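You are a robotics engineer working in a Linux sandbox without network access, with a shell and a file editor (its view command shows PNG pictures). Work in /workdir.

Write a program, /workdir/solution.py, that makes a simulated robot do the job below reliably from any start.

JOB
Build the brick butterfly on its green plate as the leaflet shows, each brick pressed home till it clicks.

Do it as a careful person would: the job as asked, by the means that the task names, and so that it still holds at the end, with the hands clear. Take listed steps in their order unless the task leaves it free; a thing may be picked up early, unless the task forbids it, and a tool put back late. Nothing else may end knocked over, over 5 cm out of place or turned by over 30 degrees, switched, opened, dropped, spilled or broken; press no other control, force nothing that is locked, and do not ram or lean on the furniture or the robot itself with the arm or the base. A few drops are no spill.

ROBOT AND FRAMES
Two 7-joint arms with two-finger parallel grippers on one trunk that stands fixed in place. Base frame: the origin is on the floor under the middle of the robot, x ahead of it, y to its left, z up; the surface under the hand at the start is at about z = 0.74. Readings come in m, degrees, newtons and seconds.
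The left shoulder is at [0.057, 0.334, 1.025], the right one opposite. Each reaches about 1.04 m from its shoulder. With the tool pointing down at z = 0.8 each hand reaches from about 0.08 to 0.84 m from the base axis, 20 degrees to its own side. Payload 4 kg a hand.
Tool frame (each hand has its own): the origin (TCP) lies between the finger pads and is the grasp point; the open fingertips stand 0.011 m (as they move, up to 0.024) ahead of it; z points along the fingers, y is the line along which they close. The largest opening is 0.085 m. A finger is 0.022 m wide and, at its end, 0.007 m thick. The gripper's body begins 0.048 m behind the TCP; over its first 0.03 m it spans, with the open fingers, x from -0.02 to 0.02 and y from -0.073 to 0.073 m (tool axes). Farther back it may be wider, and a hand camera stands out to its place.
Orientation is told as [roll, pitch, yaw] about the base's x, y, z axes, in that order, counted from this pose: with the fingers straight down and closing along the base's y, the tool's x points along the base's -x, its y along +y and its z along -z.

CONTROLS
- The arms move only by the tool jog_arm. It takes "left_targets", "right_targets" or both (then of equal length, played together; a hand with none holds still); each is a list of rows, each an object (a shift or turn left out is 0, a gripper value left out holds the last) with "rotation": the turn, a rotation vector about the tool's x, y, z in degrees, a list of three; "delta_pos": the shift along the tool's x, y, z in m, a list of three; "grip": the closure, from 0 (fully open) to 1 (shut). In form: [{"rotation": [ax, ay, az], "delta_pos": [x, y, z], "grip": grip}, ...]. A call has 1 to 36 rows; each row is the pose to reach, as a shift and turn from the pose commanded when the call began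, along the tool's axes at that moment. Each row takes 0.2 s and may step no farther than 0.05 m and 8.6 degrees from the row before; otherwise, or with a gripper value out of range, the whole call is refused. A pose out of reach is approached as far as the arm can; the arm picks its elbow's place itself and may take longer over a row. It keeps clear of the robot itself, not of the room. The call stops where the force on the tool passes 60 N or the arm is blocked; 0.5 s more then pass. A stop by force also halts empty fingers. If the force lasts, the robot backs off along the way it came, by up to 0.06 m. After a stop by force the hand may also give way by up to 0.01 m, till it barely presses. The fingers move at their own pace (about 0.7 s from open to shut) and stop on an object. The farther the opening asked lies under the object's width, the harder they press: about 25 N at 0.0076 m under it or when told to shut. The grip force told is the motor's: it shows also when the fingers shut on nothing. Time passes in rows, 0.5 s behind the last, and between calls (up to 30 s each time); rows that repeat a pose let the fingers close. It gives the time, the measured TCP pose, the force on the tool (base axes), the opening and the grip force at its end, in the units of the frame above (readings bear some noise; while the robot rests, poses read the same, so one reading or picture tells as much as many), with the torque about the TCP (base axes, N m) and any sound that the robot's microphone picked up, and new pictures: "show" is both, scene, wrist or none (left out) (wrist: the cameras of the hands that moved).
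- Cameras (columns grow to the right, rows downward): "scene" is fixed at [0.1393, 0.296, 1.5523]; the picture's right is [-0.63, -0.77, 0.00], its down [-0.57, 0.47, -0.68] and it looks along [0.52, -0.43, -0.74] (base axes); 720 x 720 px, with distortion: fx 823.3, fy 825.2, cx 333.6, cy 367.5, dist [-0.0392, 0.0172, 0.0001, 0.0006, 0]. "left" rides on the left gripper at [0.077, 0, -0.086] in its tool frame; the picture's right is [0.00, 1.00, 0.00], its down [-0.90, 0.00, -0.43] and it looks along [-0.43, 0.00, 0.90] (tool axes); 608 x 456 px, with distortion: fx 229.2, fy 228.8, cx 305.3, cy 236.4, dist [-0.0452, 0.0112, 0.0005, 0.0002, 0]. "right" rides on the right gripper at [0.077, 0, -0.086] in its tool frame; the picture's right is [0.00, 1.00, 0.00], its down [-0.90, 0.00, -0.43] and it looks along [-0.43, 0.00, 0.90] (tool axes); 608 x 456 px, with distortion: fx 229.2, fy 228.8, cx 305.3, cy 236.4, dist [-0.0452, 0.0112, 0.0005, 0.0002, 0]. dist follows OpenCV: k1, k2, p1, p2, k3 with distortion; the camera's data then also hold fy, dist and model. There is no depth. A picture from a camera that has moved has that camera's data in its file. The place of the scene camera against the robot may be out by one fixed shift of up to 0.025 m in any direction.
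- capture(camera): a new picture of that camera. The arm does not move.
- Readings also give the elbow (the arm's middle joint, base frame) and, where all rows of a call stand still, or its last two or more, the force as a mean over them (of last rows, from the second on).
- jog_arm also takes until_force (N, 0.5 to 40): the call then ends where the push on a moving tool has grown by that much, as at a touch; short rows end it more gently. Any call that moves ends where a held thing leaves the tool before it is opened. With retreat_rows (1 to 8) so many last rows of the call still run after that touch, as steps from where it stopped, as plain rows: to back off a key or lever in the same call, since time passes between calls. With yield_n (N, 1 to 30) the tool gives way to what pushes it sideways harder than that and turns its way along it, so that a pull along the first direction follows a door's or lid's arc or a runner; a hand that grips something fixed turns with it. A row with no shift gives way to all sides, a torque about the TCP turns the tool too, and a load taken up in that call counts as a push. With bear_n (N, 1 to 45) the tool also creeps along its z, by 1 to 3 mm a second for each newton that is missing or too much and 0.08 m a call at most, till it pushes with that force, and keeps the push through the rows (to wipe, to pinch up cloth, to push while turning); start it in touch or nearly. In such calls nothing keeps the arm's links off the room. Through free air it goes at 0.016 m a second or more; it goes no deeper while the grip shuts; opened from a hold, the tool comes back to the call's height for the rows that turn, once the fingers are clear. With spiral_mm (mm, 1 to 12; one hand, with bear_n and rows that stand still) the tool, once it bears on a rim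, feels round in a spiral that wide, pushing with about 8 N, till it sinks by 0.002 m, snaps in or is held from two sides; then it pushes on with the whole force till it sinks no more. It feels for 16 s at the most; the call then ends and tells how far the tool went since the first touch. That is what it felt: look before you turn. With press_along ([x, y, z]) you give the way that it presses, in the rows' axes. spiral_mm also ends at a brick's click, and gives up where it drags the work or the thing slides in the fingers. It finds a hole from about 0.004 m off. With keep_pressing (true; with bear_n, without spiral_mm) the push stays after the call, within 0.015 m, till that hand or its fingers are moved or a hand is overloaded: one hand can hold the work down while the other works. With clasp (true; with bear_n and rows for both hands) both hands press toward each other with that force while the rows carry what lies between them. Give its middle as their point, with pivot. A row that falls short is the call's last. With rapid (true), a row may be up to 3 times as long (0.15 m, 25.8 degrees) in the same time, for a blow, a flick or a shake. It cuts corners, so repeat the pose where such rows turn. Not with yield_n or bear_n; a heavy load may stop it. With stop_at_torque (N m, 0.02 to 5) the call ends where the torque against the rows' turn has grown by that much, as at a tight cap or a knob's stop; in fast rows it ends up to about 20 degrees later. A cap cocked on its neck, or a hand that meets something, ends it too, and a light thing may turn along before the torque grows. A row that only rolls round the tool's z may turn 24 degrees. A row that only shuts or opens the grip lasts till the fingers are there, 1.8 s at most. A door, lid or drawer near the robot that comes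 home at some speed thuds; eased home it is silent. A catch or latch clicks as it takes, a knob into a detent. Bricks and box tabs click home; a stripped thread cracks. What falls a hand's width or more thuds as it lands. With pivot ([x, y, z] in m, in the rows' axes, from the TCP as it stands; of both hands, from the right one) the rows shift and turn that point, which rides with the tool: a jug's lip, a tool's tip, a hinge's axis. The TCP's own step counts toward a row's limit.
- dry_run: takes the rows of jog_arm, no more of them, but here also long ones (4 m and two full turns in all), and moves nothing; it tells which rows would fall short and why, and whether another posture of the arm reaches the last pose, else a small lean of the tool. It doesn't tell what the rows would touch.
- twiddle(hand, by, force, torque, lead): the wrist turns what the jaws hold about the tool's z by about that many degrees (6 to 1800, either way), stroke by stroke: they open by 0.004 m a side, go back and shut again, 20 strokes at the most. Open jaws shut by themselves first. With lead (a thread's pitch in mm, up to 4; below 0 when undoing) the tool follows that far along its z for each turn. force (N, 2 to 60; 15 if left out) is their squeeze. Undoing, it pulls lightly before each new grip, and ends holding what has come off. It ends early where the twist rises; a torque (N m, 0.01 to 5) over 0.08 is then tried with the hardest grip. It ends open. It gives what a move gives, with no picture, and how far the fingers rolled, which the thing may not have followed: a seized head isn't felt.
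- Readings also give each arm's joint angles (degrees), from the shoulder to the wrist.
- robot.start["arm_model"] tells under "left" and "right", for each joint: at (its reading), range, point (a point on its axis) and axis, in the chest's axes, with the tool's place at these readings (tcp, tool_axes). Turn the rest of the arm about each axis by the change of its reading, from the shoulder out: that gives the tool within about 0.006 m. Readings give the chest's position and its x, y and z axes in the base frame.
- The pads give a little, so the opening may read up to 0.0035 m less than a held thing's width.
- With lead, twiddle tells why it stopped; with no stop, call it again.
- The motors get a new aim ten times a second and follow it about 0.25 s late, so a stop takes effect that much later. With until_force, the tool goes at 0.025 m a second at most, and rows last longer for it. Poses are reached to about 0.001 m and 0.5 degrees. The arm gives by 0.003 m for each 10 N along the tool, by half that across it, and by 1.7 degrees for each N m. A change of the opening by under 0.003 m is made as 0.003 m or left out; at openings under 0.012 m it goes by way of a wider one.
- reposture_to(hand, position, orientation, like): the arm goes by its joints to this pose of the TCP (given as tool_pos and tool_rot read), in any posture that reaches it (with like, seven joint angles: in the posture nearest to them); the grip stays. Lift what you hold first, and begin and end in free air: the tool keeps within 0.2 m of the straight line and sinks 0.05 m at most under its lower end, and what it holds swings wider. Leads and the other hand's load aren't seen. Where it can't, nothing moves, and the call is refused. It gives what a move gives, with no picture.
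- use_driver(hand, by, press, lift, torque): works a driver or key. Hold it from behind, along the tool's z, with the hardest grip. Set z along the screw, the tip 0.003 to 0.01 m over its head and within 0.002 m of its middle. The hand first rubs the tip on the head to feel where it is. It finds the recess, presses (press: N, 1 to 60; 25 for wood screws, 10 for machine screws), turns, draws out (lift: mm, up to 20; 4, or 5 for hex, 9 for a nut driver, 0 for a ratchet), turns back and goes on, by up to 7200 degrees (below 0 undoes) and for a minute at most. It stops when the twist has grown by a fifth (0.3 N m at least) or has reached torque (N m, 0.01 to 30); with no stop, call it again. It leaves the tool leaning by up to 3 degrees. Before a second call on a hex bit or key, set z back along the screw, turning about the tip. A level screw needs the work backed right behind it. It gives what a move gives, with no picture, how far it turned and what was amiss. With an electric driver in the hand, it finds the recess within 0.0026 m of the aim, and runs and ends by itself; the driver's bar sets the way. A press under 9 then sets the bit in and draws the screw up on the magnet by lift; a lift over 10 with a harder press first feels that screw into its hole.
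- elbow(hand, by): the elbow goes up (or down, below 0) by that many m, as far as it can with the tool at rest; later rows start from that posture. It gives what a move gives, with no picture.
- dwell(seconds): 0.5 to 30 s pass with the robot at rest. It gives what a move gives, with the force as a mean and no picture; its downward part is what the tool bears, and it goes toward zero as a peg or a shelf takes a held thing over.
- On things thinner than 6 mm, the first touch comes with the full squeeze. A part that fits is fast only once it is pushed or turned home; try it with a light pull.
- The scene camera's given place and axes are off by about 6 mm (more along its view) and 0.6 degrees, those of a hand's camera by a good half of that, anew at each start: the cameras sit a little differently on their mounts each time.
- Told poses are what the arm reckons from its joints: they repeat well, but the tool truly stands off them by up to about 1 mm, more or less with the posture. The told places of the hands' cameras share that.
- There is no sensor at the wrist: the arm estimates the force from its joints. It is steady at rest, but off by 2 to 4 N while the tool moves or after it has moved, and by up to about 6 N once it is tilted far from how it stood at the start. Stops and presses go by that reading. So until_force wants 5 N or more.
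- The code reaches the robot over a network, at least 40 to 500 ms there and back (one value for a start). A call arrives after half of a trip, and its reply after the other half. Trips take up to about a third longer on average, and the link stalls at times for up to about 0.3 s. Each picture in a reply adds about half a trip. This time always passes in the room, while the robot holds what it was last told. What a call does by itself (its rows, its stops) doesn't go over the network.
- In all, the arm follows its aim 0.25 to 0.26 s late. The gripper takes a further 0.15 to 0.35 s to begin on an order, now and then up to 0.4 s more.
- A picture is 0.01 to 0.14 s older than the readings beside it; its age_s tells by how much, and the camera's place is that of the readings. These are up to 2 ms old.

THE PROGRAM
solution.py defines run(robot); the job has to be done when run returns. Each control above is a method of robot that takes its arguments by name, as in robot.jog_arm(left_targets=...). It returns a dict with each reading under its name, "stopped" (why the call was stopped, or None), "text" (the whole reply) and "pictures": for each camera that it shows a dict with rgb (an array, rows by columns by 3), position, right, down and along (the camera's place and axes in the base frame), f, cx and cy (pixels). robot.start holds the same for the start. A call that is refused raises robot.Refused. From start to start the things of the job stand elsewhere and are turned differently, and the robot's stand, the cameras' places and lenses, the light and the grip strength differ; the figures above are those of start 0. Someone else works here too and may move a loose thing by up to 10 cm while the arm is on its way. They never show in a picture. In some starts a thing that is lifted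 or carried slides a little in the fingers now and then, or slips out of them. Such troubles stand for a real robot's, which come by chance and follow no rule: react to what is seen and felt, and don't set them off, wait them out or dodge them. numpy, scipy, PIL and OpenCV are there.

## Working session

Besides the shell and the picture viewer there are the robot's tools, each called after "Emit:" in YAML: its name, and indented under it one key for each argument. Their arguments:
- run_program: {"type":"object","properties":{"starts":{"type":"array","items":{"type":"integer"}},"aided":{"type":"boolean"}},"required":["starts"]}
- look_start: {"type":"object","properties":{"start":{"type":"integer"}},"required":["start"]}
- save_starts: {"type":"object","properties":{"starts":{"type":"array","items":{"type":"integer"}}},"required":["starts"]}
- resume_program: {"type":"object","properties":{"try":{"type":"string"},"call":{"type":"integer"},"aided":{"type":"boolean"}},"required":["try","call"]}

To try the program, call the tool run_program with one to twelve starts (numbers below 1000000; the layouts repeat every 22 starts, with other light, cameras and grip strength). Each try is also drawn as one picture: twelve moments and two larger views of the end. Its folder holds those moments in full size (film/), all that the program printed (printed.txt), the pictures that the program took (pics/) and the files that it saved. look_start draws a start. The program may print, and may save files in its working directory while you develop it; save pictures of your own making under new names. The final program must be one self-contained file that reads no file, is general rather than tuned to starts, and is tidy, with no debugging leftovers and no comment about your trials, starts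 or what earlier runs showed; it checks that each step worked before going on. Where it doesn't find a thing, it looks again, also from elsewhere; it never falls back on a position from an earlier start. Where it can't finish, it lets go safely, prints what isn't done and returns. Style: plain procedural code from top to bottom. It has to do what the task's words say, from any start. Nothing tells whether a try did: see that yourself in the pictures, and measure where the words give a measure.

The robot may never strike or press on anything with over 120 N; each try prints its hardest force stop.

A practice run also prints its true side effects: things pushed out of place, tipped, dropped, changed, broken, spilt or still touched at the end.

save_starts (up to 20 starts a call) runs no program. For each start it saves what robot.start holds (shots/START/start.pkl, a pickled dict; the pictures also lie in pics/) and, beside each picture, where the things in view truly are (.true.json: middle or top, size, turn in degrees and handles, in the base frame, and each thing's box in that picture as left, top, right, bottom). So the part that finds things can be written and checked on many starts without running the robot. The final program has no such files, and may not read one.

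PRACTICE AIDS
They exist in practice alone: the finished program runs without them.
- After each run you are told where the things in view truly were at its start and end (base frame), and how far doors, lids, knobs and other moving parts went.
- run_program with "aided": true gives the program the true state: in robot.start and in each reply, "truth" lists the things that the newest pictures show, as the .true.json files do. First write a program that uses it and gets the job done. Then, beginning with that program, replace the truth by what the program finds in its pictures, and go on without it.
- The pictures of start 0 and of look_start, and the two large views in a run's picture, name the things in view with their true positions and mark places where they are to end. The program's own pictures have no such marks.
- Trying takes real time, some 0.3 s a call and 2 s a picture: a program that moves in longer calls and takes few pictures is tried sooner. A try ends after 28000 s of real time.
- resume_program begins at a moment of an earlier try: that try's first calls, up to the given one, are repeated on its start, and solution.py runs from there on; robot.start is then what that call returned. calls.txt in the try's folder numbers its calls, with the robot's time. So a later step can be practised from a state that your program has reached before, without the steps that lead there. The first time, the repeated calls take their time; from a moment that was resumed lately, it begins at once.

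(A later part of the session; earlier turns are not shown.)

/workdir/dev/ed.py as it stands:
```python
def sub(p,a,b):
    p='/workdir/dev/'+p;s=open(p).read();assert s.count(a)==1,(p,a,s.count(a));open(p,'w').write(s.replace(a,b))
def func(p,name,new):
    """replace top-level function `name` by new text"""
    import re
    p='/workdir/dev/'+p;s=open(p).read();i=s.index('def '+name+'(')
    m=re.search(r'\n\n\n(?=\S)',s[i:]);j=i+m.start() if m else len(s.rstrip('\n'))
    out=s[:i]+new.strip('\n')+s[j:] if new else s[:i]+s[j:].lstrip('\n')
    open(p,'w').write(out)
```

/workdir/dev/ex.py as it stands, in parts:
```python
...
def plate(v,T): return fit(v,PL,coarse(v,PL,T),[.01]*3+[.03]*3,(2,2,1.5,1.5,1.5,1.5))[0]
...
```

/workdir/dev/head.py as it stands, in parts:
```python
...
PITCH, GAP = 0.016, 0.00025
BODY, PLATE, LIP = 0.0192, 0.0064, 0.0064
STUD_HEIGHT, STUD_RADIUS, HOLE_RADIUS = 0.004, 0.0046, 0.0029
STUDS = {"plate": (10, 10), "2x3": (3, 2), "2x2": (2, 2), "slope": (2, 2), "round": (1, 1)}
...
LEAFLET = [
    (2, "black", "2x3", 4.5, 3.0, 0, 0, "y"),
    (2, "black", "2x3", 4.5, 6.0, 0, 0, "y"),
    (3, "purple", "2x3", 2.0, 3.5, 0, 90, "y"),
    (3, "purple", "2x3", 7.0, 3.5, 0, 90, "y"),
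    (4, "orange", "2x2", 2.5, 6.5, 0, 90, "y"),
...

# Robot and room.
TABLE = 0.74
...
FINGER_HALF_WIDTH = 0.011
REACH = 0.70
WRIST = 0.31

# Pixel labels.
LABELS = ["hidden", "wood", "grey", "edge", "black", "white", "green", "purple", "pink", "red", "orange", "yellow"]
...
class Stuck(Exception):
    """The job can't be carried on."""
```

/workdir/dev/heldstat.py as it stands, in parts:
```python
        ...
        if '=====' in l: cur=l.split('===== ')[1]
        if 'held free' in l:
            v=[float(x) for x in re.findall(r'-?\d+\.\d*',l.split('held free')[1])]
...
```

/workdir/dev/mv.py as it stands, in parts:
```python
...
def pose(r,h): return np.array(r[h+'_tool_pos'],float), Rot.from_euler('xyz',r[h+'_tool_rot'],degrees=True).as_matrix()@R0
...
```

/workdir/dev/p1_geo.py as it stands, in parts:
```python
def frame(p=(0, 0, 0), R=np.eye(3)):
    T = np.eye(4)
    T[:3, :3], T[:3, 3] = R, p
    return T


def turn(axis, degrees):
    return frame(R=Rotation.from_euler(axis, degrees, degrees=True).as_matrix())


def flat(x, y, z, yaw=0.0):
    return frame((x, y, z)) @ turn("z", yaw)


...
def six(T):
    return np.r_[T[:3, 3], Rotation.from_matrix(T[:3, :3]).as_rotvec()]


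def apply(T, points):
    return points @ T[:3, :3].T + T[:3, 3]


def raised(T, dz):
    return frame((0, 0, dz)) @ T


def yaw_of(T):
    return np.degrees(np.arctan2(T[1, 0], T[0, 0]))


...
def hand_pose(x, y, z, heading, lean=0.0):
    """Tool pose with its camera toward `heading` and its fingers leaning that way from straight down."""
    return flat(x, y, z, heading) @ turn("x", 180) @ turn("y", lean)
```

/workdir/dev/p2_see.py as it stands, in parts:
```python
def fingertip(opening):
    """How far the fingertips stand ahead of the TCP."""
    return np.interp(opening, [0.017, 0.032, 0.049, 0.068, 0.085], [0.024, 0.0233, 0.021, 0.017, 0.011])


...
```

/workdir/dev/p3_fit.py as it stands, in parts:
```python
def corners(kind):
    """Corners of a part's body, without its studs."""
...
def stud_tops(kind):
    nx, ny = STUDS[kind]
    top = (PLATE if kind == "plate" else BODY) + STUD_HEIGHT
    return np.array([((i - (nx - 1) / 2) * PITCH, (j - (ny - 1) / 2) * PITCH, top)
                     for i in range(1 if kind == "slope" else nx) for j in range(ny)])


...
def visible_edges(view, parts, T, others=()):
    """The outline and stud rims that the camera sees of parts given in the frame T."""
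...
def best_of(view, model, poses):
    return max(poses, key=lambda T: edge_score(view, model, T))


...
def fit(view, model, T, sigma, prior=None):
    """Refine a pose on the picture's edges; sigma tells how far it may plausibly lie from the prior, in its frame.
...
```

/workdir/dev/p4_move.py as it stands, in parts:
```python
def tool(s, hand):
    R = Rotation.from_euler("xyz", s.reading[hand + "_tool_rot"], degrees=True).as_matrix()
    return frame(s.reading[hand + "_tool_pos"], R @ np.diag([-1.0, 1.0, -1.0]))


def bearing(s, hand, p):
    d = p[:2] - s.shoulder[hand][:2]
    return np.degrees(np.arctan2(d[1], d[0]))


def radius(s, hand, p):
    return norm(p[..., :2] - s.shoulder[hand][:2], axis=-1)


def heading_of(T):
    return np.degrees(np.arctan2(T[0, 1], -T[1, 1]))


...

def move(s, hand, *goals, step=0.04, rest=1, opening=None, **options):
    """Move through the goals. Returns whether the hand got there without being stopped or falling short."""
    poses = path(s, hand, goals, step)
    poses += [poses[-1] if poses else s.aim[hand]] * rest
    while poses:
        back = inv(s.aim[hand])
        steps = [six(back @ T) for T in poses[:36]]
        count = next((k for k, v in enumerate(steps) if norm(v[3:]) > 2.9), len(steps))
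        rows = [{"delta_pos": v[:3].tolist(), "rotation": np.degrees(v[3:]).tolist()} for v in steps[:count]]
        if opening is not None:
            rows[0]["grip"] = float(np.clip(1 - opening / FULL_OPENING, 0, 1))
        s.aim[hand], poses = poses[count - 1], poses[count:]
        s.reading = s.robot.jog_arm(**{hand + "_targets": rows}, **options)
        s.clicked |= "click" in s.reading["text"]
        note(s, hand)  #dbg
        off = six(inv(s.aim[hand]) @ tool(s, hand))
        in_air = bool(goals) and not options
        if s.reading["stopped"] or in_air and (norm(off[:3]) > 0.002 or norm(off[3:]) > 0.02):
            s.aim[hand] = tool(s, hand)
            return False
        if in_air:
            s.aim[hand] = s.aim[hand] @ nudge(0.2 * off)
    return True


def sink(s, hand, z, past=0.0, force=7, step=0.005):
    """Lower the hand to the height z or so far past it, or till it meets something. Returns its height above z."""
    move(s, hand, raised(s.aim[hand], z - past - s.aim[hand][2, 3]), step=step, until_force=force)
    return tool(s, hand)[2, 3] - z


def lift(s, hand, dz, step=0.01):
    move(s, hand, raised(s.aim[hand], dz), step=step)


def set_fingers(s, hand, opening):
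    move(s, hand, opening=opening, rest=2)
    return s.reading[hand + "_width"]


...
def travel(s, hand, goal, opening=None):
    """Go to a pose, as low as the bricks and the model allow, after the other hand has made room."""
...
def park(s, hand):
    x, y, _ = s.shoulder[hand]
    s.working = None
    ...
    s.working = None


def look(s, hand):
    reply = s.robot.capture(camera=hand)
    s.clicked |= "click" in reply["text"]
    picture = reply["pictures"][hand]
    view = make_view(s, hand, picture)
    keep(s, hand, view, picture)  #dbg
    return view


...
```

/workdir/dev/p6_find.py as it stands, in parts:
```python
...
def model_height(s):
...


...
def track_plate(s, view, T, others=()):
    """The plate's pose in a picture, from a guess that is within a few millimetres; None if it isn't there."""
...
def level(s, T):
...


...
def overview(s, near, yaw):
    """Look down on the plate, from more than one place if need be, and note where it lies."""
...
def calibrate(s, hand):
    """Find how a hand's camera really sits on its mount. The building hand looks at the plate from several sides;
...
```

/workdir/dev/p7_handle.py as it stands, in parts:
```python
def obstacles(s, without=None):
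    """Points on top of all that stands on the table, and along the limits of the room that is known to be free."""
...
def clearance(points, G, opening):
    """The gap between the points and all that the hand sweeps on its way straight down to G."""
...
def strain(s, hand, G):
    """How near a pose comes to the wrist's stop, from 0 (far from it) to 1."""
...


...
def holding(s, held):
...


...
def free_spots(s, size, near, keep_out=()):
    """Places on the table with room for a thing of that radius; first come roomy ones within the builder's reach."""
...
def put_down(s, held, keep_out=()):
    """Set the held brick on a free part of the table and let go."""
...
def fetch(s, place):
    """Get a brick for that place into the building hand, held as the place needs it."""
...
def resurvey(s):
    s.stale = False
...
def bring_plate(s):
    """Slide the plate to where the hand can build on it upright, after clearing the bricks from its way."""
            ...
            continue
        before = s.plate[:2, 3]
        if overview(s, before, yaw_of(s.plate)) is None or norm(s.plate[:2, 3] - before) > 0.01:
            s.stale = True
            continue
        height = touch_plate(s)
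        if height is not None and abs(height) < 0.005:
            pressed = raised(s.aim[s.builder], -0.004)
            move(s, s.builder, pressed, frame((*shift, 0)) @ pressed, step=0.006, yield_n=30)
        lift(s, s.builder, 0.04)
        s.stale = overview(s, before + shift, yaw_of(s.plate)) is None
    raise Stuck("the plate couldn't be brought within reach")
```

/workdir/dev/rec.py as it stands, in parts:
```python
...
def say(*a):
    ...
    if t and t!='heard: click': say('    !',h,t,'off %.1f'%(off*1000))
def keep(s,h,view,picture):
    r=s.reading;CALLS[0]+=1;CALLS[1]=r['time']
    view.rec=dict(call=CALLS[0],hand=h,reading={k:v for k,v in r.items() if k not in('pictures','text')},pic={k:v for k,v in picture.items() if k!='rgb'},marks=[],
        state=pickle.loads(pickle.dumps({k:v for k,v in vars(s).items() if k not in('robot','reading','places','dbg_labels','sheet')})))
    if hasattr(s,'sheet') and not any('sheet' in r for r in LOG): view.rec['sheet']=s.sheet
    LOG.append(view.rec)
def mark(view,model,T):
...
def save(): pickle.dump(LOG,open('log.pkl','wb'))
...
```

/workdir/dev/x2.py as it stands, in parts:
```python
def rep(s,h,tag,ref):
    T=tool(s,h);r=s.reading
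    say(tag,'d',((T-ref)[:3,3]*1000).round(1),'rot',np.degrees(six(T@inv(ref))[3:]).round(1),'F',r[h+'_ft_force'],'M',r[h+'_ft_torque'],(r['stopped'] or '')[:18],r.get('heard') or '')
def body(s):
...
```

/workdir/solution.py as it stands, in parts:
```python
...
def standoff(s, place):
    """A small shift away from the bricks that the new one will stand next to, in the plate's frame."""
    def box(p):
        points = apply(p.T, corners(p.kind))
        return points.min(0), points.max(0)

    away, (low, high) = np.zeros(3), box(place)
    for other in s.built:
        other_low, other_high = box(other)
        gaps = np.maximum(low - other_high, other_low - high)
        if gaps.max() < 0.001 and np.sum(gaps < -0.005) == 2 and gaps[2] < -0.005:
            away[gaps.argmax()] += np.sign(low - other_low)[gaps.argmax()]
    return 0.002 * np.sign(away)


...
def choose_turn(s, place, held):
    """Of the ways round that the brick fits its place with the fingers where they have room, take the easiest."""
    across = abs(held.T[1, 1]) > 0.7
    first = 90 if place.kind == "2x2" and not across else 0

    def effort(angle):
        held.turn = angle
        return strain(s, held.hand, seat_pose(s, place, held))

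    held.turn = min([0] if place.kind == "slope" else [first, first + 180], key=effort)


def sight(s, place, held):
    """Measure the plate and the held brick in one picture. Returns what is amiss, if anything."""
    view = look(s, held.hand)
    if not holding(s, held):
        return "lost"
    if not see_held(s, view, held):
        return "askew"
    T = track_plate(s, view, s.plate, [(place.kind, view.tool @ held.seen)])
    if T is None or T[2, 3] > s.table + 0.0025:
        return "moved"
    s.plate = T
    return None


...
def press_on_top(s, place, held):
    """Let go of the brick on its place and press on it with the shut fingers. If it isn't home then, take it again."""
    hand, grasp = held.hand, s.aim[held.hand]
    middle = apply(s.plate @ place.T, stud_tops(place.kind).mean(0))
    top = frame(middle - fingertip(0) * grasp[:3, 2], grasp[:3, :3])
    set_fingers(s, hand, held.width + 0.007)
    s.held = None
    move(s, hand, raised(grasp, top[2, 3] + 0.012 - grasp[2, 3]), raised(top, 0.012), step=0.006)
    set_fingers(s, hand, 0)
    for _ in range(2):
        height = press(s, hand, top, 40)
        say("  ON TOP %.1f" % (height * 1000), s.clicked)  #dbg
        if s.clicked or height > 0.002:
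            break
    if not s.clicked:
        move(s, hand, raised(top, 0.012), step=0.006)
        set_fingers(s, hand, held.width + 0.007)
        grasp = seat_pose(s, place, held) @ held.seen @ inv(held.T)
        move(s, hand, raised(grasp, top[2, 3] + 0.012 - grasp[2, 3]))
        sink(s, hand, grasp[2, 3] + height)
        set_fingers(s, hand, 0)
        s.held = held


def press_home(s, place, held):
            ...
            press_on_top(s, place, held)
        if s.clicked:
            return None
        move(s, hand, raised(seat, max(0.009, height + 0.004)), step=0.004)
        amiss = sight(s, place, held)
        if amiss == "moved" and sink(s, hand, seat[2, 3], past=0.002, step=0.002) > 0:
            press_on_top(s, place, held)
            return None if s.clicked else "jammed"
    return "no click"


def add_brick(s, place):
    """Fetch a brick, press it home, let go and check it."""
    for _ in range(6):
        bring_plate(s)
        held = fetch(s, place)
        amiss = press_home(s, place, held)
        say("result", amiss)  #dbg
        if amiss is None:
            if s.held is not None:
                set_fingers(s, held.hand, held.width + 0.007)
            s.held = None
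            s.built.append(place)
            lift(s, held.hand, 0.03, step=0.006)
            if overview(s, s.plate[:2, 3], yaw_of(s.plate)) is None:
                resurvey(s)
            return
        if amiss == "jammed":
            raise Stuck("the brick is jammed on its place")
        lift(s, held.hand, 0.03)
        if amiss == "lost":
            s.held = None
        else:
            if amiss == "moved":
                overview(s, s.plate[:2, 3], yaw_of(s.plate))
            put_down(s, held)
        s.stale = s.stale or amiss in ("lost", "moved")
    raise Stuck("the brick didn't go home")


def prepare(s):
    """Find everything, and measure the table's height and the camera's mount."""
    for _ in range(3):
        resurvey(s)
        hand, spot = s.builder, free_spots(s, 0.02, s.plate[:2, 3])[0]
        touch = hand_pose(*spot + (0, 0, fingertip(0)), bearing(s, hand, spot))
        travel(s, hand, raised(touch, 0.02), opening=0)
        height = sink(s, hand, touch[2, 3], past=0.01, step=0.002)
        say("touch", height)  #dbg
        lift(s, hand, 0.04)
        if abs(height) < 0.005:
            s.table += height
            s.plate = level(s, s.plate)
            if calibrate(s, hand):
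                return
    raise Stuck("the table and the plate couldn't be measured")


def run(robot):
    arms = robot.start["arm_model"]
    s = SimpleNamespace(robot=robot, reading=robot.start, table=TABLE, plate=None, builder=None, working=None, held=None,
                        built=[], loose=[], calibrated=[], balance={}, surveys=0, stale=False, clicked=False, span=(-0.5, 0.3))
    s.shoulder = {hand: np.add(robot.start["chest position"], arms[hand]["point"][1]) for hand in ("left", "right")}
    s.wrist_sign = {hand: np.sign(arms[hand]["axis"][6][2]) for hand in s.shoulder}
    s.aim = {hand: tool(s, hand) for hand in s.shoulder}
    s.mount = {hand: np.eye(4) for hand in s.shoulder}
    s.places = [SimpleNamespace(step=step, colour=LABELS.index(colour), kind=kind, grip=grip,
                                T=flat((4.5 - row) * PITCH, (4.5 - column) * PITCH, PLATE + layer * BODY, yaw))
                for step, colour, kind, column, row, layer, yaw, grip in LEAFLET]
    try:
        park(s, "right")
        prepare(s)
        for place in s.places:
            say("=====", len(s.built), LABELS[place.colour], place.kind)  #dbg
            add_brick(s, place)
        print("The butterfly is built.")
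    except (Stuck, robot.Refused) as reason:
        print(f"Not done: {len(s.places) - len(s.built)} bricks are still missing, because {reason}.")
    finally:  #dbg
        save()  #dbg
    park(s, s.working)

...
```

```bash
cd /workdir/dev && cp -r /workdir/dev /workdir/dev_bak_019
cat > p8_build.py <<'E'
def see_held(s, view, held):
    """Measure how the brick sits in the fingers. Returns whether it still sits as it was taken."""
    model = visible_edges(view, [(held.brick.kind, held.T)], view.tool)
    if len(model[0]) < 10:
        return False
    shifts = [(x, 0, z) for x in np.arange(-0.005, 0.0051, 0.001) for z in np.arange(-0.004, 0.0041, 0.001)]
    start = best_of(view, model, [view.tool @ frame(v) for v in shifts])
    free, free_share = fit(view, model, start, (0.005, 0.0005, 0.005, 0.005, 0.1, 0.01))
    firm, firm_share = fit(view, model, view.tool, (0.0015, 0.0005, 0.0002, 0.003, 0.004, 0.008))
    slide = six(inv(view.tool @ held.T) @ free @ held.T)
    slid = free_share > max(firm_share + 0.2, 0.7) and (abs(slide[2]) > 0.002 or norm(slide[3:5]) > 0.05)
    say("  held free", slide[:3] * 1000, np.degrees(slide[3:]), "%.2f" % free_share, "firm", six(inv(view.tool) @ firm @ held.T)[:3] * 1000, np.degrees(six(inv(view.tool) @ firm)[3:]), "%.2f" % firm_share)  #dbg
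    mark(view, model, free if slid else firm)  #dbg
    held.seen = inv(view.tool) @ (free if slid else firm) @ held.T
    if slid:
        held.T = held.seen
    return not slid and firm_share > 0.35


def standoff(s, place):
    """A small shift away from the bricks that the new one will stand next to, in the plate's frame."""
    def box(p):
        points = apply(p.T, corners(p.kind))
        return points.min(0), points.max(0)

    away, (low, high) = np.zeros(3), box(place)
    for other in s.built:
        other_low, other_high = box(other)
        gaps = np.maximum(low - other_high, other_low - high)
        if gaps.max() < 0.001 and np.sum(gaps < -0.005) == 2 and gaps[2] < -0.005:
            away[gaps.argmax()] += np.sign(low - other_low)[gaps.argmax()]
    return 0.002 * np.sign(away)


def seat_pose(s, place, held, shift=(0, 0, 0)):
    """The upright tool pose that has the held brick in its place, or so far from it along the plate's axes."""
    brick = s.plate @ frame(shift) @ place.T @ turn("z", held.turn)
    upright = hand_pose(0, 0, 0, heading_of(brick @ inv(held.seen)))
    x, y, _ = brick[:3, 3] - (upright @ held.seen)[:3, 3]
    return frame((x, y, s.table + place.T[2, 3] + shift[2] + held.T[2, 3])) @ upright


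def choose_turn(s, place, held):
    """Of the ways round that the brick fits its place with the fingers where they have room, take the easiest."""
    across = abs(held.T[1, 1]) > 0.7
    first = 90 if place.kind == "2x2" and not across else 0

    def effort(angle):
        held.turn = angle
        return strain(s, held.hand, seat_pose(s, place, held))

    held.turn = min([0] if place.kind == "slope" else [first, first + 180], key=effort)


def see_plate(s, view, others=()):
    """Measure the plate anew. Returns whether it still lies flat at about the same place."""
    T = track_plate(s, view, level(s, s.plate), others)
    if T is None or T[2, 3] > s.table + 0.0025:
        return False
    s.plate = T
    return True


def sight(s, place, held):
    """Measure the plate and the held brick in one picture. Returns what is amiss, if anything."""
    view = look(s, held.hand)
    if not holding(s, held):
        return "lost"
    if not see_held(s, view, held):
        return "askew"
    return None if see_plate(s, view, [(place.kind, view.tool @ held.seen)]) else "moved"


def pushing(s, hand, pose, force):
    """What to ask of the arm for a push straight down at a pose: under load it gives way upward and a little outward."""
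    outward = (pose[:2, 3] - s.shoulder[hand][:2]) / radius(s, hand, pose[:3, 3])
    return frame(-GIVE * force * np.r_[0.19 * outward, 1]) @ pose


def press(s, hand, pose, forces, clicks):
    """Press down at a pose, harder and harder till so many bricks are home, then ease off along the same line.
    Returns how high above the pose the hand came to stand."""
    for force in forces:
        unstopped = move(s, hand, pushing(s, hand, pose, force), step=0.002, rest=2, until_force=40)
        height = tool(s, hand)[2, 3] - pose[2, 3]
        F = apply(turn("z", -bearing(s, hand, pose[:3, 3])), np.array(s.reading[hand + "_ft_force"]))  #dbg
        say("    stage", force, "h %.1f" % (height * 1000), "F", F.round(1), "xy", (tool(s, hand) - pose)[:2, 3] * 1000, "r %.2f" % radius(s, hand, pose[:3, 3]), s.clicks - clicks)  #dbg
        if s.clicks >= clicks or not unstopped or not -0.0015 < height < 0.006:
            break
    if unstopped:
        move(s, hand, pushing(s, hand, raised(pose, height), 2), step=0.003, until_force=40)
    return height


def top_pose(s, place, heading):
    """Where the shut fingertips bear on the middle of a brick: on its studs, or on a slope's ridge beside them."""
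    T, point = s.plate @ place.T, stud_tops(place.kind).mean(0)
    if place.kind == "slope":
        lengthwise = abs(np.cos(np.radians(heading - yaw_of(T)))) > 0.7
        point = np.array([(FINGER_HALF_WIDTH if lengthwise else 0.007) - 0.0023, 0, BODY])
    return hand_pose(*apply(T, point)[:2], s.table + place.T[2, 3] + point[2] + fingertip(0), heading)


def press_top(s, place, heading, clicks):
    """Press on a brick that stands on its place with the shut fingers. Returns how high it stands, or None."""
    hand = s.builder
    above = raised(top_pose(s, place, heading), 0.014)
    move(s, hand, raised(s.aim[hand], max(0, above[2, 3] - s.aim[hand][2, 3])), above, step=0.006)
    if not see_plate(s, look(s, hand), [(place.kind, s.plate @ place.T)]):
        return None
    top = top_pose(s, place, heading)
    move(s, hand, raised(top, 0.012), opening=0, rest=5)
    height = press(s, hand, top, (2, 7, 14) if place.kind == "round" else (2, 12, 20, 28, 36), clicks)
    say("  ON TOP %.1f" % (height * 1000), s.clicks - clicks)  #dbg
    move(s, hand, raised(top, 0.014), step=0.005)
    return height


def let_go(s, held):
    set_fingers(s, held.hand, held.width + 0.007)
    s.held = None


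def take_again(s, place, held, height):
    """Grip the brick that stands so high above its seat."""
    grasp = raised(seat_pose(s, place, held), height)
    move(s, held.hand, raised(grasp, s.aim[held.hand][2, 3] - grasp[2, 3]), opening=held.width + 0.007, rest=5)
    sink(s, held.hand, grasp[2, 3])
    set_fingers(s, held.hand, 0)
    s.held = held


def press_home(s, place, held):
    """Set the held brick on its place, press it home and let go. Returns what was amiss, if anything."""
    hand, held.seen, clicks = held.hand, held.T, s.clicks + 1
    choose_turn(s, place, held)
    above = max(model_height(s) - place.T[2, 3], STUD_HEIGHT) + 0.008
    hover = STUD_HEIGHT + 0.004 + (BODY if place.grip == "studs" else 0)
    travel(s, hand, seat_pose(s, place, held, standoff(s, place) + (0, 0, above)))
    amiss = sight(s, place, held)
    for attempt, (dx, dy) in enumerate(np.array(SEARCH) / 1000):
        if amiss:
            return amiss
        goal = seat_pose(s, place, held, standoff(s, place) + (0, 0, hover))
        move(s, hand, raised(goal, max(0, s.aim[hand][2, 3] - goal[2, 3])))
        if s.aim[hand][2, 3] > goal[2, 3] + 0.001 and sink(s, hand, goal[2, 3]) > 0.002:
            lift(s, hand, 0.01)
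            amiss = sight(s, place, held)
            continue
        amiss = sight(s, place, held)
        if amiss:
            return amiss
        seat = seat_pose(s, place, held, (dx, dy, 0))
        move(s, hand, raised(seat, hover - 0.001))
        off = apply(inv(s.plate @ place.T), (tool(s, hand) @ held.seen)[:3, 3])  #dbg
        height = sink(s, hand, seat[2, 3] + 0.002, step=0.002) + 0.002
        if height < 0.006:
            height = press(s, hand, seat, (1, 5, 9) if place.kind == "round" else (2, 12, 18, 24, 30), clicks)
        say("  PRESS", place.kind, np.array([dx, dy]) * 1000, "off", off[:2] * 1000, "h %.1f" % (height * 1000), "CLICK" if s.clicks >= clicks else "miss")  #dbg
        engaged = height < 0.002 or height < 0.004 and attempt >= 2 and place.kind != "round"
        if s.clicks < clicks and not engaged:
            move(s, hand, raised(seat, max(0.009, height + 0.004)), step=0.004)
            if 0.005 < height < 0.01:
                held.T = frame((0, 0, height - STUD_HEIGHT)) @ held.T
            amiss = sight(s, place, held)
            if amiss != "moved" or sink(s, hand, seat[2, 3] + height, step=0.002) > 0.002:
                continue
        let_go(s, held)
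        height = 0 if s.clicks >= clicks else press_top(s, place, heading_of(seat), clicks)
        if height is None:
            return "astray"
        if s.clicks >= clicks or height < 0.0015:
            return None
        take_again(s, place, held, height)
        lift(s, hand, 0.006, step=0.003)
        amiss = sight(s, place, held)
    return "no click"


def uncovered(s, place):
    tops = apply(place.T, stud_tops(place.kind))
    return not any(np.all(np.abs(apply(inv(other.T), tops)) < (*np.array(STUDS[other.kind]) * PITCH / 2, 0.005), axis=1).any()
                   for other in s.built)


def press_again(s):
    """While fewer bricks have clicked home than are built in, press on the upper ones, the latest first."""
    latest = s.built[-1].T[:3, 3]
    for place in sorted(s.built, key=lambda place: norm(place.T[:3, 3] - latest)):
        if s.clicks >= len(s.built) or not uncovered(s, place):
            continue
        tops = [top_pose(s, place, yaw_of(s.plate) + more) for more in (0, 90, 180, 270)]
        tops = [top for top in tops if clearance(obstacles(s), raised(top, 0.006), 0.016) > 0]
        if tops:
            top = min(tops, key=lambda top: strain(s, s.builder, top))
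            say("  AGAIN", s.built.index(place))  #dbg
            travel(s, s.builder, raised(top, 0.014), opening=0.016)
            press_top(s, place, heading_of(top), len(s.built))
            look_at_model(s)


def look_at_model(s):
    lift(s, s.builder, 0.03, step=0.006)
    if overview(s, s.plate[:2, 3], yaw_of(s.plate)) is None:
        resurvey(s)


def add_brick(s, place):
    """Fetch a brick, press it home, let go and check it."""
    for _ in range(6):
        bring_plate(s)
        held, shortfall = fetch(s, place), len(s.built) - s.clicks
        amiss = press_home(s, place, held)
        say("result", amiss)  #dbg
        if amiss is None:
            s.built.append(place)
            look_at_model(s)
            if len(s.built) - s.clicks > shortfall:
                press_again(s)
            return
        if amiss == "astray":
            raise Stuck("the brick is jammed on its place")
        lift(s, held.hand, 0.03)
        if amiss == "lost":
            s.held = None
        else:
            if amiss == "moved":
                overview(s, s.plate[:2, 3], yaw_of(s.plate))
            put_down(s, held)
        s.stale = s.stale or amiss in ("lost", "moved")
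    raise Stuck("the brick didn't go home")


def prepare(s):
    """Find everything, and measure the table's height and the camera's mount."""
    for _ in range(3):
        resurvey(s)
        hand, spot = s.builder, free_spots(s, 0.02, s.plate[:2, 3])[0]
        touch = hand_pose(*spot + (0, 0, fingertip(0)), bearing(s, hand, spot))
        travel(s, hand, raised(touch, 0.02), opening=0)
        height = sink(s, hand, touch[2, 3], past=0.01, step=0.002)
        say("touch", height)  #dbg
        lift(s, hand, 0.04)
        if abs(height) < 0.005:
            s.table += height
            s.plate = level(s, s.plate)
            if calibrate(s, hand):
                return
    raise Stuck("the table and the plate couldn't be measured")


def run(robot):
    arms = robot.start["arm_model"]
    s = SimpleNamespace(robot=robot, reading=robot.start, table=TABLE, plate=None, builder=None, working=None, held=None,
                        built=[], loose=[], calibrated=[], balance={}, surveys=0, stale=False, clicks=0, span=(-0.5, 0.3))
    s.shoulder = {hand: np.add(robot.start["chest position"], arms[hand]["point"][1]) for hand in ("left", "right")}
    s.wrist_sign = {hand: np.sign(arms[hand]["axis"][6][2]) for hand in s.shoulder}
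    s.aim = {hand: tool(s, hand) for hand in s.shoulder}
    s.mount = {hand: np.eye(4) for hand in s.shoulder}
    s.places = [SimpleNamespace(step=step, colour=LABELS.index(colour), kind=kind, grip=grip,
                                T=flat((4.5 - row) * PITCH, (4.5 - column) * PITCH, PLATE + layer * BODY, yaw))
                for step, colour, kind, column, row, layer, yaw, grip in LEAFLET]
    try:
        park(s, "right")
        prepare(s)
        for place in s.places:
            say("=====", len(s.built), LABELS[place.colour], place.kind)  #dbg
            add_brick(s, place)
        press_again(s)
        print("The butterfly is built." if s.clicks >= len(s.built) else "Not done: a brick hasn't clicked home.")
    except (Stuck, robot.Refused) as reason:
        print(f"Not done: {len(s.places) - len(s.built)} bricks are still missing, because {reason}.")
    finally:  #dbg
        save()  #dbg
    park(s, s.working)
E
python - <<'E'
from ed import *
sub('head.py','WRIST = 0.31\n','WRIST = 0.31\nGIVE = 0.00063  # how far the arm gives for each newton of a downward push\n')
sub('head.py','# Robot and room.','''# Offsets in millimetres at which a brick is tried, one after the other.
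SEARCH = [(0, 0), (0, 0), (0.6, 0), (-0.6, 0), (0, 0.6), (0, -0.6), (0.8, 0.8), (-0.8, -0.8), (0.8, -0.8), (-0.8, 0.8)]

# Robot and room.''')
sub('p4_move.py','        s.clicked |= "click" in s.reading["text"]\n','        listen(s, s.reading)\n')
sub('p4_move.py','    s.clicked |= "click" in reply["text"]\n','    listen(s, reply)\n')
sub('p4_move.py','def move(s,','''def listen(s, reply):
    """Keep count of the bricks that are home: each clicks as it seats, and pops if it comes loose again."""
    sounds = reply.get("heard") or ""
    s.clicks += sounds.count("click") - sounds.count("pop")


def move(s,''')
sub('p4_move.py','    keep(s, hand, view, picture)  #dbg','    keep(s, hand, view, picture, reply)  #dbg')
sub('rec.py','def keep(s,h,view,picture):','def keep(s,h,view,picture,reply):\n    if "heard" in reply["text"]: say("    ! look heard",reply.get("heard"))')
sub('rec.py',"marks=[],\n","marks=[],truth=reply.get('truth'),\n")
sub('p7_handle.py','step=0.006, yield_n=30)','step=0.005, until_force=30)')
E
python build.py
```

```text
1332 lines
```

Emit:
run_program:
  starts: [0,23,24,26,27,28,29,30]
  aided: true

```text
start 0: the program ran to its end; ended at 1620 s after 719 calls; force stops 0; side effects: none; picture: runs/020_start0/film.png
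truly, at the start (base frame, m): green base plate middle [0.784, -0.202, 0.745], turned -165.0 degrees; black two-by-three brick middle [0.591, -0.06, 0.752], turned 28.0 degrees; black two-by-three brick middle [0.686, -0.644, 0.752], turned 127.0 degrees; purple two-by-three brick middle [0.667, 0.04, 0.752], turned -27.0 degrees; purple two-by-three brick middle [0.802, 0.19, 0.752], turned -77.0 degrees; orange two-by-two brick middle [0.636, -0.415, 0.752], turned 95.0 degrees; orange two-by-two brick middle [0.702, -0.405, 0.752], turned -82.0 degrees; purple two-by-three brick middle [0.654, -0.494, 0.752], turned -5.0 degrees; purple two-by-three brick middle [0.53, 0.137, 0.752], turned 74.0 degrees; orange two-by-two sloped brick middle [0.551, -0.475, 0.752], turned 41.0 degrees; orange two-by-two sloped brick middle [0.781, -0.044, 0.752], turned -37.0 degrees; pink two-by-two brick middle [0.749, -0.346, 0.752], turned 111.0 degrees; pink two-by-two brick middle [0.744, 0.108, 0.752], turned 88.0 degrees; black two-by-two sloped brick middle [0.567, -0.558, 0.752], turned -23.0 degrees; yellow two-by-two brick middle [0.569, -0.34, 0.752], turned 174.0 degrees; black two-by-two brick middle [0.543, -0.256, 0.752], turned -104.0 degrees
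truly, at the end (base frame, m): green base plate middle [0.614, -0.222, 0.745], turned -179.0 degrees; black two-by-three brick middle [0.638, -0.221, 0.758], turned 1.0 degrees; black two-by-three brick middle [0.59, -0.222, 0.758], turned 1.0 degrees; purple two-by-three brick middle [0.66, -0.164, 0.758], turned -89.0 degrees; purple two-by-three brick middle [0.663, -0.276, 0.758], turned -88.0 degrees; orange two-by-two brick middle [0.581, -0.19, 0.758], turned 1.0 degrees; orange two-by-two brick middle [0.582, -0.254, 0.758], turned -178.0 degrees; purple two-by-three brick middle [0.629, -0.181, 0.758], turned -88.0 degrees; purple two-by-three brick middle [0.631, -0.261, 0.758], turned -89.0 degrees; orange two-by-two sloped brick middle [0.581, -0.19, 0.777], turned 92.0 degrees; orange two-by-two sloped brick middle [0.582, -0.254, 0.777], turned -88.0 degrees; pink two-by-two brick middle [0.644, -0.173, 0.777], turned 91.0 degrees; pink two-by-two brick middle [0.647, -0.269, 0.777], turned 91.0 degrees; black two-by-two sloped brick middle [0.582, -0.222, 0.777], turned -179.0 degrees; yellow two-by-two brick middle [0.614, -0.222, 0.777], turned -179.0 degrees; black two-by-two brick middle [0.646, -0.221, 0.777], turned -88.0 degrees
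Not done: 5 bricks are still missing, because no brick for it could be picked up.

start 23: the program ran to its end; ended at 1121 s after 616 calls; force stops 0; side effects: none; picture: runs/020_start23/film.png
truly, at the start (base frame, m): green base plate middle [0.711, -0.193, 0.745], turned 87.0 degrees; black two-by-three brick middle [0.718, 0.258, 0.752], turned 165.0 degrees; black two-by-three brick middle [0.524, -0.116, 0.752], turned -127.0 degrees; purple two-by-three brick middle [0.735, -0.002, 0.752], turned -121.0 degrees; purple two-by-three brick middle [0.652, 0.239, 0.752], turned -85.0 degrees; orange two-by-two brick middle [0.534, -0.288, 0.752], turned -23.0 degrees; orange two-by-two brick middle [0.567, -0.533, 0.752], turned -22.0 degrees; purple two-by-three brick middle [0.652, -0.514, 0.752], turned -163.0 degrees; purple two-by-three brick middle [0.815, 0.051, 0.752], turned -71.0 degrees; orange two-by-two sloped brick middle [0.789, -0.321, 0.752], turned -178.0 degrees; orange two-by-two sloped brick middle [0.718, -0.071, 0.752], turned 145.0 degrees; pink two-by-two brick middle [0.705, -0.374, 0.752], turned -30.0 degrees; pink two-by-two brick middle [0.828, 0.125, 0.752], turned 58.0 degrees; black two-by-two sloped brick middle [0.688, -0.584, 0.752], turned -89.0 degrees; yellow two-by-two brick middle [0.625, -0.442, 0.752], turned 87.0 degrees; black two-by-two brick middle [0.54, -0.18, 0.752], turned -173.0 degrees
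truly, at the end (base frame, m): green base plate middle [0.676, -0.213, 0.745], turned 85.0 degrees; black two-by-three brick middle [0.652, -0.211, 0.758], turned 175.0 degrees; black two-by-three brick middle [0.7, -0.215, 0.758], turned 175.0 degrees; purple two-by-three brick middle [0.689, -0.254, 0.758], turned -95.0 degrees; purple two-by-three brick middle [0.729, -0.161, 0.758], turned -95.0 degrees; orange two-by-two brick middle [0.647, -0.178, 0.758], turned 85.0 degrees; orange two-by-two brick middle [0.642, -0.242, 0.758], turned 85.0 degrees; purple two-by-three brick middle [0.696, -0.174, 0.758], turned -95.0 degrees; purple two-by-three brick middle [0.72, -0.272, 0.758], turned -95.0 degrees; orange two-by-two sloped brick middle [0.642, -0.242, 0.777], turned -95.0 degrees; orange two-by-two sloped brick middle [0.647, -0.178, 0.777], turned 85.0 degrees; pink two-by-two brick middle [0.712, -0.168, 0.777], turned -5.0 degrees; pink two-by-two brick middle [0.704, -0.263, 0.777], turned -5.0 degrees; black two-by-two sloped brick middle [0.708, -0.216, 0.797], turned 175.0 degrees; yellow two-by-two brick middle [0.676, -0.213, 0.777], turned 85.0 degrees; black two-by-two brick middle [0.708, -0.215, 0.777], turned 175.0 degrees
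The butterfly is built.

start 24: the program ran to its end; ended at 1205 s after 624 calls; force stops 0; side effects: none; picture: runs/020_start24/film.png
truly, at the start (base frame, m): green base plate middle [0.702, -0.218, 0.745], turned 88.0 degrees; black two-by-three brick middle [0.684, 0.296, 0.752], turned -11.0 degrees; black two-by-three brick middle [0.593, -0.343, 0.752], turned -172.0 degrees; purple two-by-three brick middle [0.631, -0.081, 0.752], turned 115.0 degrees; purple two-by-three brick middle [0.826, 0.133, 0.752], turned 176.0 degrees; orange two-by-two brick middle [0.535, -0.298, 0.752], turned -179.0 degrees; orange two-by-two brick middle [0.699, -0.468, 0.752], turned -57.0 degrees; purple two-by-three brick middle [0.792, -0.466, 0.752], turned -93.0 degrees; purple two-by-three brick middle [0.622, 0.008, 0.752], turned -129.0 degrees; orange two-by-two sloped brick middle [0.57, -0.239, 0.752], turned 129.0 degrees; orange two-by-two sloped brick middle [0.519, 0.288, 0.752], turned 105.0 degrees; pink two-by-two brick middle [0.549, -0.416, 0.752], turned -111.0 degrees; pink two-by-two brick middle [0.55, -0.138, 0.752], turned 113.0 degrees; black two-by-two sloped brick middle [0.609, -0.503, 0.752], turned 175.0 degrees; yellow two-by-two brick middle [0.845, -0.333, 0.752], turned 65.0 degrees; black two-by-two brick middle [0.836, -0.135, 0.752], turned 57.0 degrees
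truly, at the end (base frame, m): green base plate middle [0.681, -0.218, 0.745], turned 88.0 degrees; purple two-by-three brick middle [0.727, -0.276, 0.758], turned 88.0 degrees; orange two-by-two brick middle [0.648, -0.249, 0.758], turned 88.0 degrees; red round brick middle [0.72, -0.228, 0.816], turned 38.0 degrees
The butterfly is built.

start 26: the program ran to its end; ended at 585 s after 303 calls; force stops 0; side effects: none; picture: runs/020_start26/film.png
truly, at the start (base frame, m): green base plate middle [0.748, -0.302, 0.745], turned -35.0 degrees; black two-by-three brick middle [0.614, 0.045, 0.752], turned -18.0 degrees; black two-by-three brick middle [0.596, -0.257, 0.752], turned -3.0 degrees; purple two-by-three brick middle [0.58, 0.128, 0.752], turned 63.0 degrees; purple two-by-three brick middle [0.801, 0.12, 0.752], turned -117.0 degrees; orange two-by-two brick middle [0.716, -0.505, 0.752], turned 158.0 degrees; orange two-by-two brick middle [0.558, -0.31, 0.752], turned -9.0 degrees; purple two-by-three brick middle [0.571, -0.467, 0.752], turned -54.0 degrees; purple two-by-three brick middle [0.801, -0.117, 0.752], turned -128.0 degrees; orange two-by-two sloped brick middle [0.561, -0.381, 0.752], turned -121.0 degrees; orange two-by-two sloped brick middle [0.547, -0.186, 0.752], turned -87.0 degrees; pink two-by-two brick middle [0.563, -0.639, 0.752], turned 5.0 degrees; pink two-by-two brick middle [0.585, 0.203, 0.752], turned 109.0 degrees; black two-by-two sloped brick middle [0.637, -0.503, 0.752], turned 12.0 degrees; yellow two-by-two brick middle [0.791, -0.478, 0.752], turned -81.0 degrees; black two-by-two brick middle [0.727, -0.096, 0.752], turned 41.0 degrees
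truly, at the end (base frame, m): green base plate middle [0.687, -0.334, 0.745], turned -34.0 degrees; black two-by-three brick middle [0.614, 0.045, 0.752], turned -18.0 degrees; black two-by-three brick middle [0.707, -0.347, 0.758], turned -34.0 degrees; purple two-by-three brick middle [0.58, 0.128, 0.752], turned 63.0 degrees; purple two-by-three brick middle [0.801, 0.12, 0.752], turned -117.0 degrees; orange two-by-two brick middle [0.716, -0.505, 0.752], turned 158.0 degrees; orange two-by-two brick middle [0.558, -0.31, 0.752], turned -9.0 degrees; purple two-by-three brick middle [0.571, -0.467, 0.752], turned -54.0 degrees; purple two-by-three brick middle [0.801, -0.117, 0.752], turned -128.0 degrees; orange two-by-two sloped brick middle [0.561, -0.381, 0.752], turned -121.0 degrees; orange two-by-two sloped brick middle [0.547, -0.186, 0.752], turned -87.0 degrees; pink two-by-two brick middle [0.563, -0.639, 0.752], turned 5.0 degrees; pink two-by-two brick middle [0.585, 0.203, 0.752], turned 109.0 degrees; black two-by-two sloped brick middle [0.637, -0.503, 0.752], turned 12.0 degrees; yellow two-by-two brick middle [0.791, -0.478, 0.752], turned -81.0 degrees; black two-by-two brick middle [0.727, -0.096, 0.752], turned 41.0 degrees
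Not done: 19 bricks are still missing, because no brick for it could be picked up.

start 27: the program ran to its end; ended at 1607 s after 741 calls; force stops 0; side effects: none; picture: runs/020_start27/film.png
truly, at the start (base frame, m): green base plate middle [0.759, -0.181, 0.745], turned 171.0 degrees; black two-by-three brick middle [0.706, 0.036, 0.752], turned -180.0 degrees; black two-by-three brick middle [0.832, -0.425, 0.752], turned 88.0 degrees; purple two-by-three brick middle [0.671, 0.178, 0.752], turned -79.0 degrees; purple two-by-three brick middle [0.737, 0.277, 0.752], turned -127.0 degrees; orange two-by-two brick middle [0.659, -0.673, 0.752], turned 109.0 degrees; orange two-by-two brick middle [0.788, -0.354, 0.752], turned -133.0 degrees; purple two-by-three brick middle [0.721, -0.583, 0.752], turned 97.0 degrees; purple two-by-three brick middle [0.561, 0.049, 0.752], turned 54.0 degrees; orange two-by-two sloped brick middle [0.64, -0.486, 0.752], turned -171.0 degrees; orange two-by-two sloped brick middle [0.686, -0.034, 0.752], turned 58.0 degrees; pink two-by-two brick middle [0.603, -0.327, 0.752], turned 90.0 degrees; pink two-by-two brick middle [0.609, 0.144, 0.752], turned -81.0 degrees; black two-by-two sloped brick middle [0.554, -0.227, 0.752], turned -177.0 degrees; yellow two-by-two brick middle [0.58, -0.165, 0.752], turned 113.0 degrees; black two-by-two brick middle [0.807, 0.079, 0.752], turned 35.0 degrees
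truly, at the end (base frame, m): green base plate middle [0.673, -0.2, 0.745], turned 173.0 degrees; black two-by-three brick middle [0.649, -0.197, 0.758], turned -7.0 degrees; purple two-by-three brick middle [0.728, -0.15, 0.758], turned -97.0 degrees; purple two-by-three brick middle [0.714, -0.261, 0.758], turned -97.0 degrees; orange two-by-two brick middle [0.645, -0.164, 0.758], turned 173.0 degrees; orange two-by-two brick middle [0.637, -0.227, 0.758], turned -7.0 degrees; purple two-by-three brick middle [0.684, -0.241, 0.758], turned 83.0 degrees; purple two-by-three brick middle [0.694, -0.162, 0.758], turned 83.0 degrees; orange two-by-two sloped brick middle [0.645, -0.164, 0.777], turned 83.0 degrees; orange two-by-two sloped brick middle [0.637, -0.228, 0.777], turned -97.0 degrees; pink two-by-two brick middle [0.711, -0.156, 0.777], turned 83.0 degrees; pink two-by-two brick middle [0.699, -0.251, 0.777], turned -97.0 degrees; black two-by-two sloped brick middle [0.641, -0.196, 0.777], turned 173.0 degrees; yellow two-by-two brick middle [0.673, -0.2, 0.777], turned 83.0 degrees; black two-by-two brick middle [0.705, -0.204, 0.777], turned -7.0 degrees; white round brick middle [0.72, -0.149, 0.797], turned -20.0 degrees
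The butterfly is built.

start 28: the program ran to its end; ended at 1490 s after 819 calls; force stops 0; side effects: none; picture: runs/020_start28/film.png
truly, at the start (base frame, m): green base plate middle [0.787, -0.267, 0.745], turned -23.0 degrees; black two-by-three brick middle [0.701, 0.09, 0.752], turned 136.0 degrees; black two-by-three brick middle [0.612, -0.326, 0.752], turned -81.0 degrees; purple two-by-three brick middle [0.607, 0.116, 0.752], turned -45.0 degrees; purple two-by-three brick middle [0.767, 0.17, 0.752], turned 135.0 degrees; orange two-by-two brick middle [0.597, -0.451, 0.752], turned 22.0 degrees; orange two-by-two brick middle [0.749, -0.422, 0.752], turned 90.0 degrees; purple two-by-three brick middle [0.6, -0.673, 0.752], turned 62.0 degrees; purple two-by-three brick middle [0.637, -0.177, 0.752], turned -60.0 degrees; orange two-by-two sloped brick middle [0.561, -0.125, 0.752], turned 162.0 degrees; orange two-by-two sloped brick middle [0.661, 0.235, 0.752], turned 110.0 degrees; pink two-by-two brick middle [0.788, -0.575, 0.752], turned -4.0 degrees; pink two-by-two brick middle [0.55, 0.039, 0.752], turned -6.0 degrees; black two-by-two sloped brick middle [0.648, -0.584, 0.752], turned 22.0 degrees; yellow two-by-two brick middle [0.749, -0.489, 0.752], turned 72.0 degrees; black two-by-two brick middle [0.576, 0.232, 0.752], turned 126.0 degrees
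truly, at the end (base frame, m): green base plate middle [0.68, -0.269, 0.745], turned -22.0 degrees; black two-by-three brick middle [0.658, -0.26, 0.758], turned 158.0 degrees; black two-by-three brick middle [0.703, -0.278, 0.758], turned -22.0 degrees; purple two-by-three brick middle [0.746, -0.235, 0.758], turned -112.0 degrees; purple two-by-three brick middle [0.704, -0.339, 0.758], turned 68.0 degrees; orange two-by-two brick middle [0.663, -0.228, 0.758], turned 68.0 degrees; orange two-by-two brick middle [0.639, -0.287, 0.758], turned 158.0 degrees; purple two-by-three brick middle [0.71, -0.238, 0.758], turned 68.0 degrees; purple two-by-three brick middle [0.68, -0.312, 0.758], turned -112.0 degrees; orange two-by-two sloped brick middle [0.663, -0.228, 0.777], turned 68.0 degrees; orange two-by-two sloped brick middle [0.639, -0.287, 0.777], turned -112.0 degrees; pink two-by-two brick middle [0.692, -0.326, 0.777], turned -22.0 degrees; pink two-by-two brick middle [0.728, -0.237, 0.777], turned -22.0 degrees; black two-by-two sloped brick middle [0.648, -0.584, 0.752], turned 22.0 degrees; yellow two-by-two brick middle [0.749, -0.489, 0.752], turned 72.0 degrees; black two-by-two brick middle [0.576, 0.232, 0.752], turned 126.0 degrees
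Not done: 8 bricks are still missing, because the plate or a brick can't be found.

start 29: the program ran to its end; ended at 1324 s after 591 calls; force stops 0; side effects: none; picture: runs/020_start29/film.png
truly, at the start (base frame, m): green base plate middle [0.761, -0.176, 0.745], turned 86.0 degrees; black two-by-three brick middle [0.62, -0.106, 0.752], turned 159.0 degrees; black two-by-three brick middle [0.804, -0.404, 0.752], turned 100.0 degrees; purple two-by-three brick middle [0.846, 0.111, 0.752], turned -137.0 degrees; purple two-by-three brick middle [0.571, 0.028, 0.752], turned -103.0 degrees; orange two-by-two brick middle [0.658, -0.661, 0.752], turned 160.0 degrees; orange two-by-two brick middle [0.574, -0.601, 0.752], turned 20.0 degrees; purple two-by-three brick middle [0.675, -0.495, 0.752], turned -114.0 degrees; purple two-by-three brick middle [0.663, 0.089, 0.752], turned -31.0 degrees; orange two-by-two sloped brick middle [0.542, -0.231, 0.752], turned -41.0 degrees; orange two-by-two sloped brick middle [0.677, 0.246, 0.752], turned 32.0 degrees; pink two-by-two brick middle [0.611, -0.288, 0.752], turned 141.0 degrees; pink two-by-two brick middle [0.601, -0.223, 0.752], turned 127.0 degrees; black two-by-two sloped brick middle [0.543, -0.294, 0.752], turned -164.0 degrees; yellow two-by-two brick middle [0.605, -0.345, 0.752], turned -84.0 degrees; black two-by-two brick middle [0.574, 0.114, 0.752], turned -134.0 degrees
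truly, at the end (base frame, m): green base plate middle [0.672, -0.213, 0.745], turned 87.0 degrees; black two-by-three brick middle [0.696, -0.214, 0.758], turned 177.0 degrees; black two-by-three brick middle [0.648, -0.211, 0.758], turned 177.0 degrees; purple two-by-three brick middle [0.846, 0.111, 0.752], turned -137.0 degrees; purple two-by-three brick middle [0.652, -0.121, 0.758], turned -126.0 degrees; orange two-by-two brick middle [0.658, -0.661, 0.752], turned 160.0 degrees; orange two-by-two brick middle [0.574, -0.601, 0.752], turned 20.0 degrees; purple two-by-three brick middle [0.675, -0.495, 0.752], turned -114.0 degrees; purple two-by-three brick middle [0.663, 0.089, 0.752], turned -31.0 degrees; orange two-by-two sloped brick middle [0.542, -0.231, 0.752], turned -41.0 degrees; orange two-by-two sloped brick middle [0.677, 0.246, 0.752], turned 32.0 degrees; pink two-by-two brick middle [0.689, -0.357, 0.752], turned 178.0 degrees; pink two-by-two brick middle [0.537, -0.15, 0.752], turned 111.0 degrees; black two-by-two sloped brick middle [0.543, -0.294, 0.752], turned -164.0 degrees; yellow two-by-two brick middle [0.605, -0.345, 0.752], turned -84.0 degrees; black two-by-two brick middle [0.574, 0.114, 0.752], turned -134.0 degrees
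Not done: 18 bricks are still missing, because the plate or a brick can't be found.

start 30: the program ran to its end; ended at 2411 s after 1083 calls; force stops 0; side effects: none; picture: runs/020_start30/film.png
truly, at the start (base frame, m): green base plate middle [0.743, -0.171, 0.745], turned 8.0 degrees; black two-by-three brick middle [0.641, 0.07, 0.752], turned -1.0 degrees; black two-by-three brick middle [0.73, -0.413, 0.752], turned -17.0 degrees; purple two-by-three brick middle [0.578, -0.078, 0.752], turned -56.0 degrees; purple two-by-three brick middle [0.745, 0.166, 0.752], turned -92.0 degrees; orange two-by-two brick middle [0.572, -0.313, 0.752], turned 2.0 degrees; orange two-by-two brick middle [0.67, -0.474, 0.752], turned 143.0 degrees; purple two-by-three brick middle [0.577, -0.383, 0.752], turned -94.0 degrees; purple two-by-three brick middle [0.543, 0.188, 0.752], turned 38.0 degrees; orange two-by-two sloped brick middle [0.687, -0.61, 0.752], turned -70.0 degrees; orange two-by-two sloped brick middle [0.537, 0.063, 0.752], turned -99.0 degrees; pink two-by-two brick middle [0.566, -0.468, 0.752], turned -124.0 degrees; pink two-by-two brick middle [0.739, -0.044, 0.752], turned 2.0 degrees; black two-by-two sloped brick middle [0.591, -0.53, 0.752], turned 30.0 degrees; yellow two-by-two brick middle [0.553, -0.223, 0.752], turned -128.0 degrees; black two-by-two brick middle [0.879, 0.019, 0.752], turned 174.0 degrees
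truly, at the end (base frame, m): green base plate middle [0.607, -0.19, 0.745], turned -1.0 degrees; black two-by-three brick middle [0.583, -0.189, 0.758], turned -1.0 degrees; black two-by-three brick middle [0.631, -0.19, 0.758], turned -1.0 degrees; purple two-by-three brick middle [0.623, -0.23, 0.758], turned 89.0 degrees; purple two-by-three brick middle [0.654, -0.246, 0.758], turned -91.0 degrees; orange two-by-two brick middle [0.576, -0.157, 0.758], turned 89.0 degrees; orange two-by-two brick middle [0.575, -0.221, 0.758], turned -91.0 degrees; purple two-by-three brick middle [0.624, -0.15, 0.758], turned 89.0 degrees; purple two-by-three brick middle [0.656, -0.134, 0.758], turned -91.0 degrees; orange two-by-two sloped brick middle [0.575, -0.221, 0.777], turned -91.0 degrees; orange two-by-two sloped brick middle [0.576, -0.157, 0.777], turned 89.0 degrees; pink two-by-two brick middle [0.64, -0.142, 0.777], turned -91.0 degrees; pink two-by-two brick middle [0.639, -0.238, 0.777], turned -1.0 degrees; black two-by-two sloped brick middle [0.575, -0.189, 0.777], turned 179.0 degrees; yellow two-by-two brick middle [0.607, -0.19, 0.777], turned 179.0 degrees; black two-by-two brick middle [0.639, -0.19, 0.777], turned 89.0 degrees
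Not done: 1 bricks are still missing, because the plate or a brick can't be found.
```

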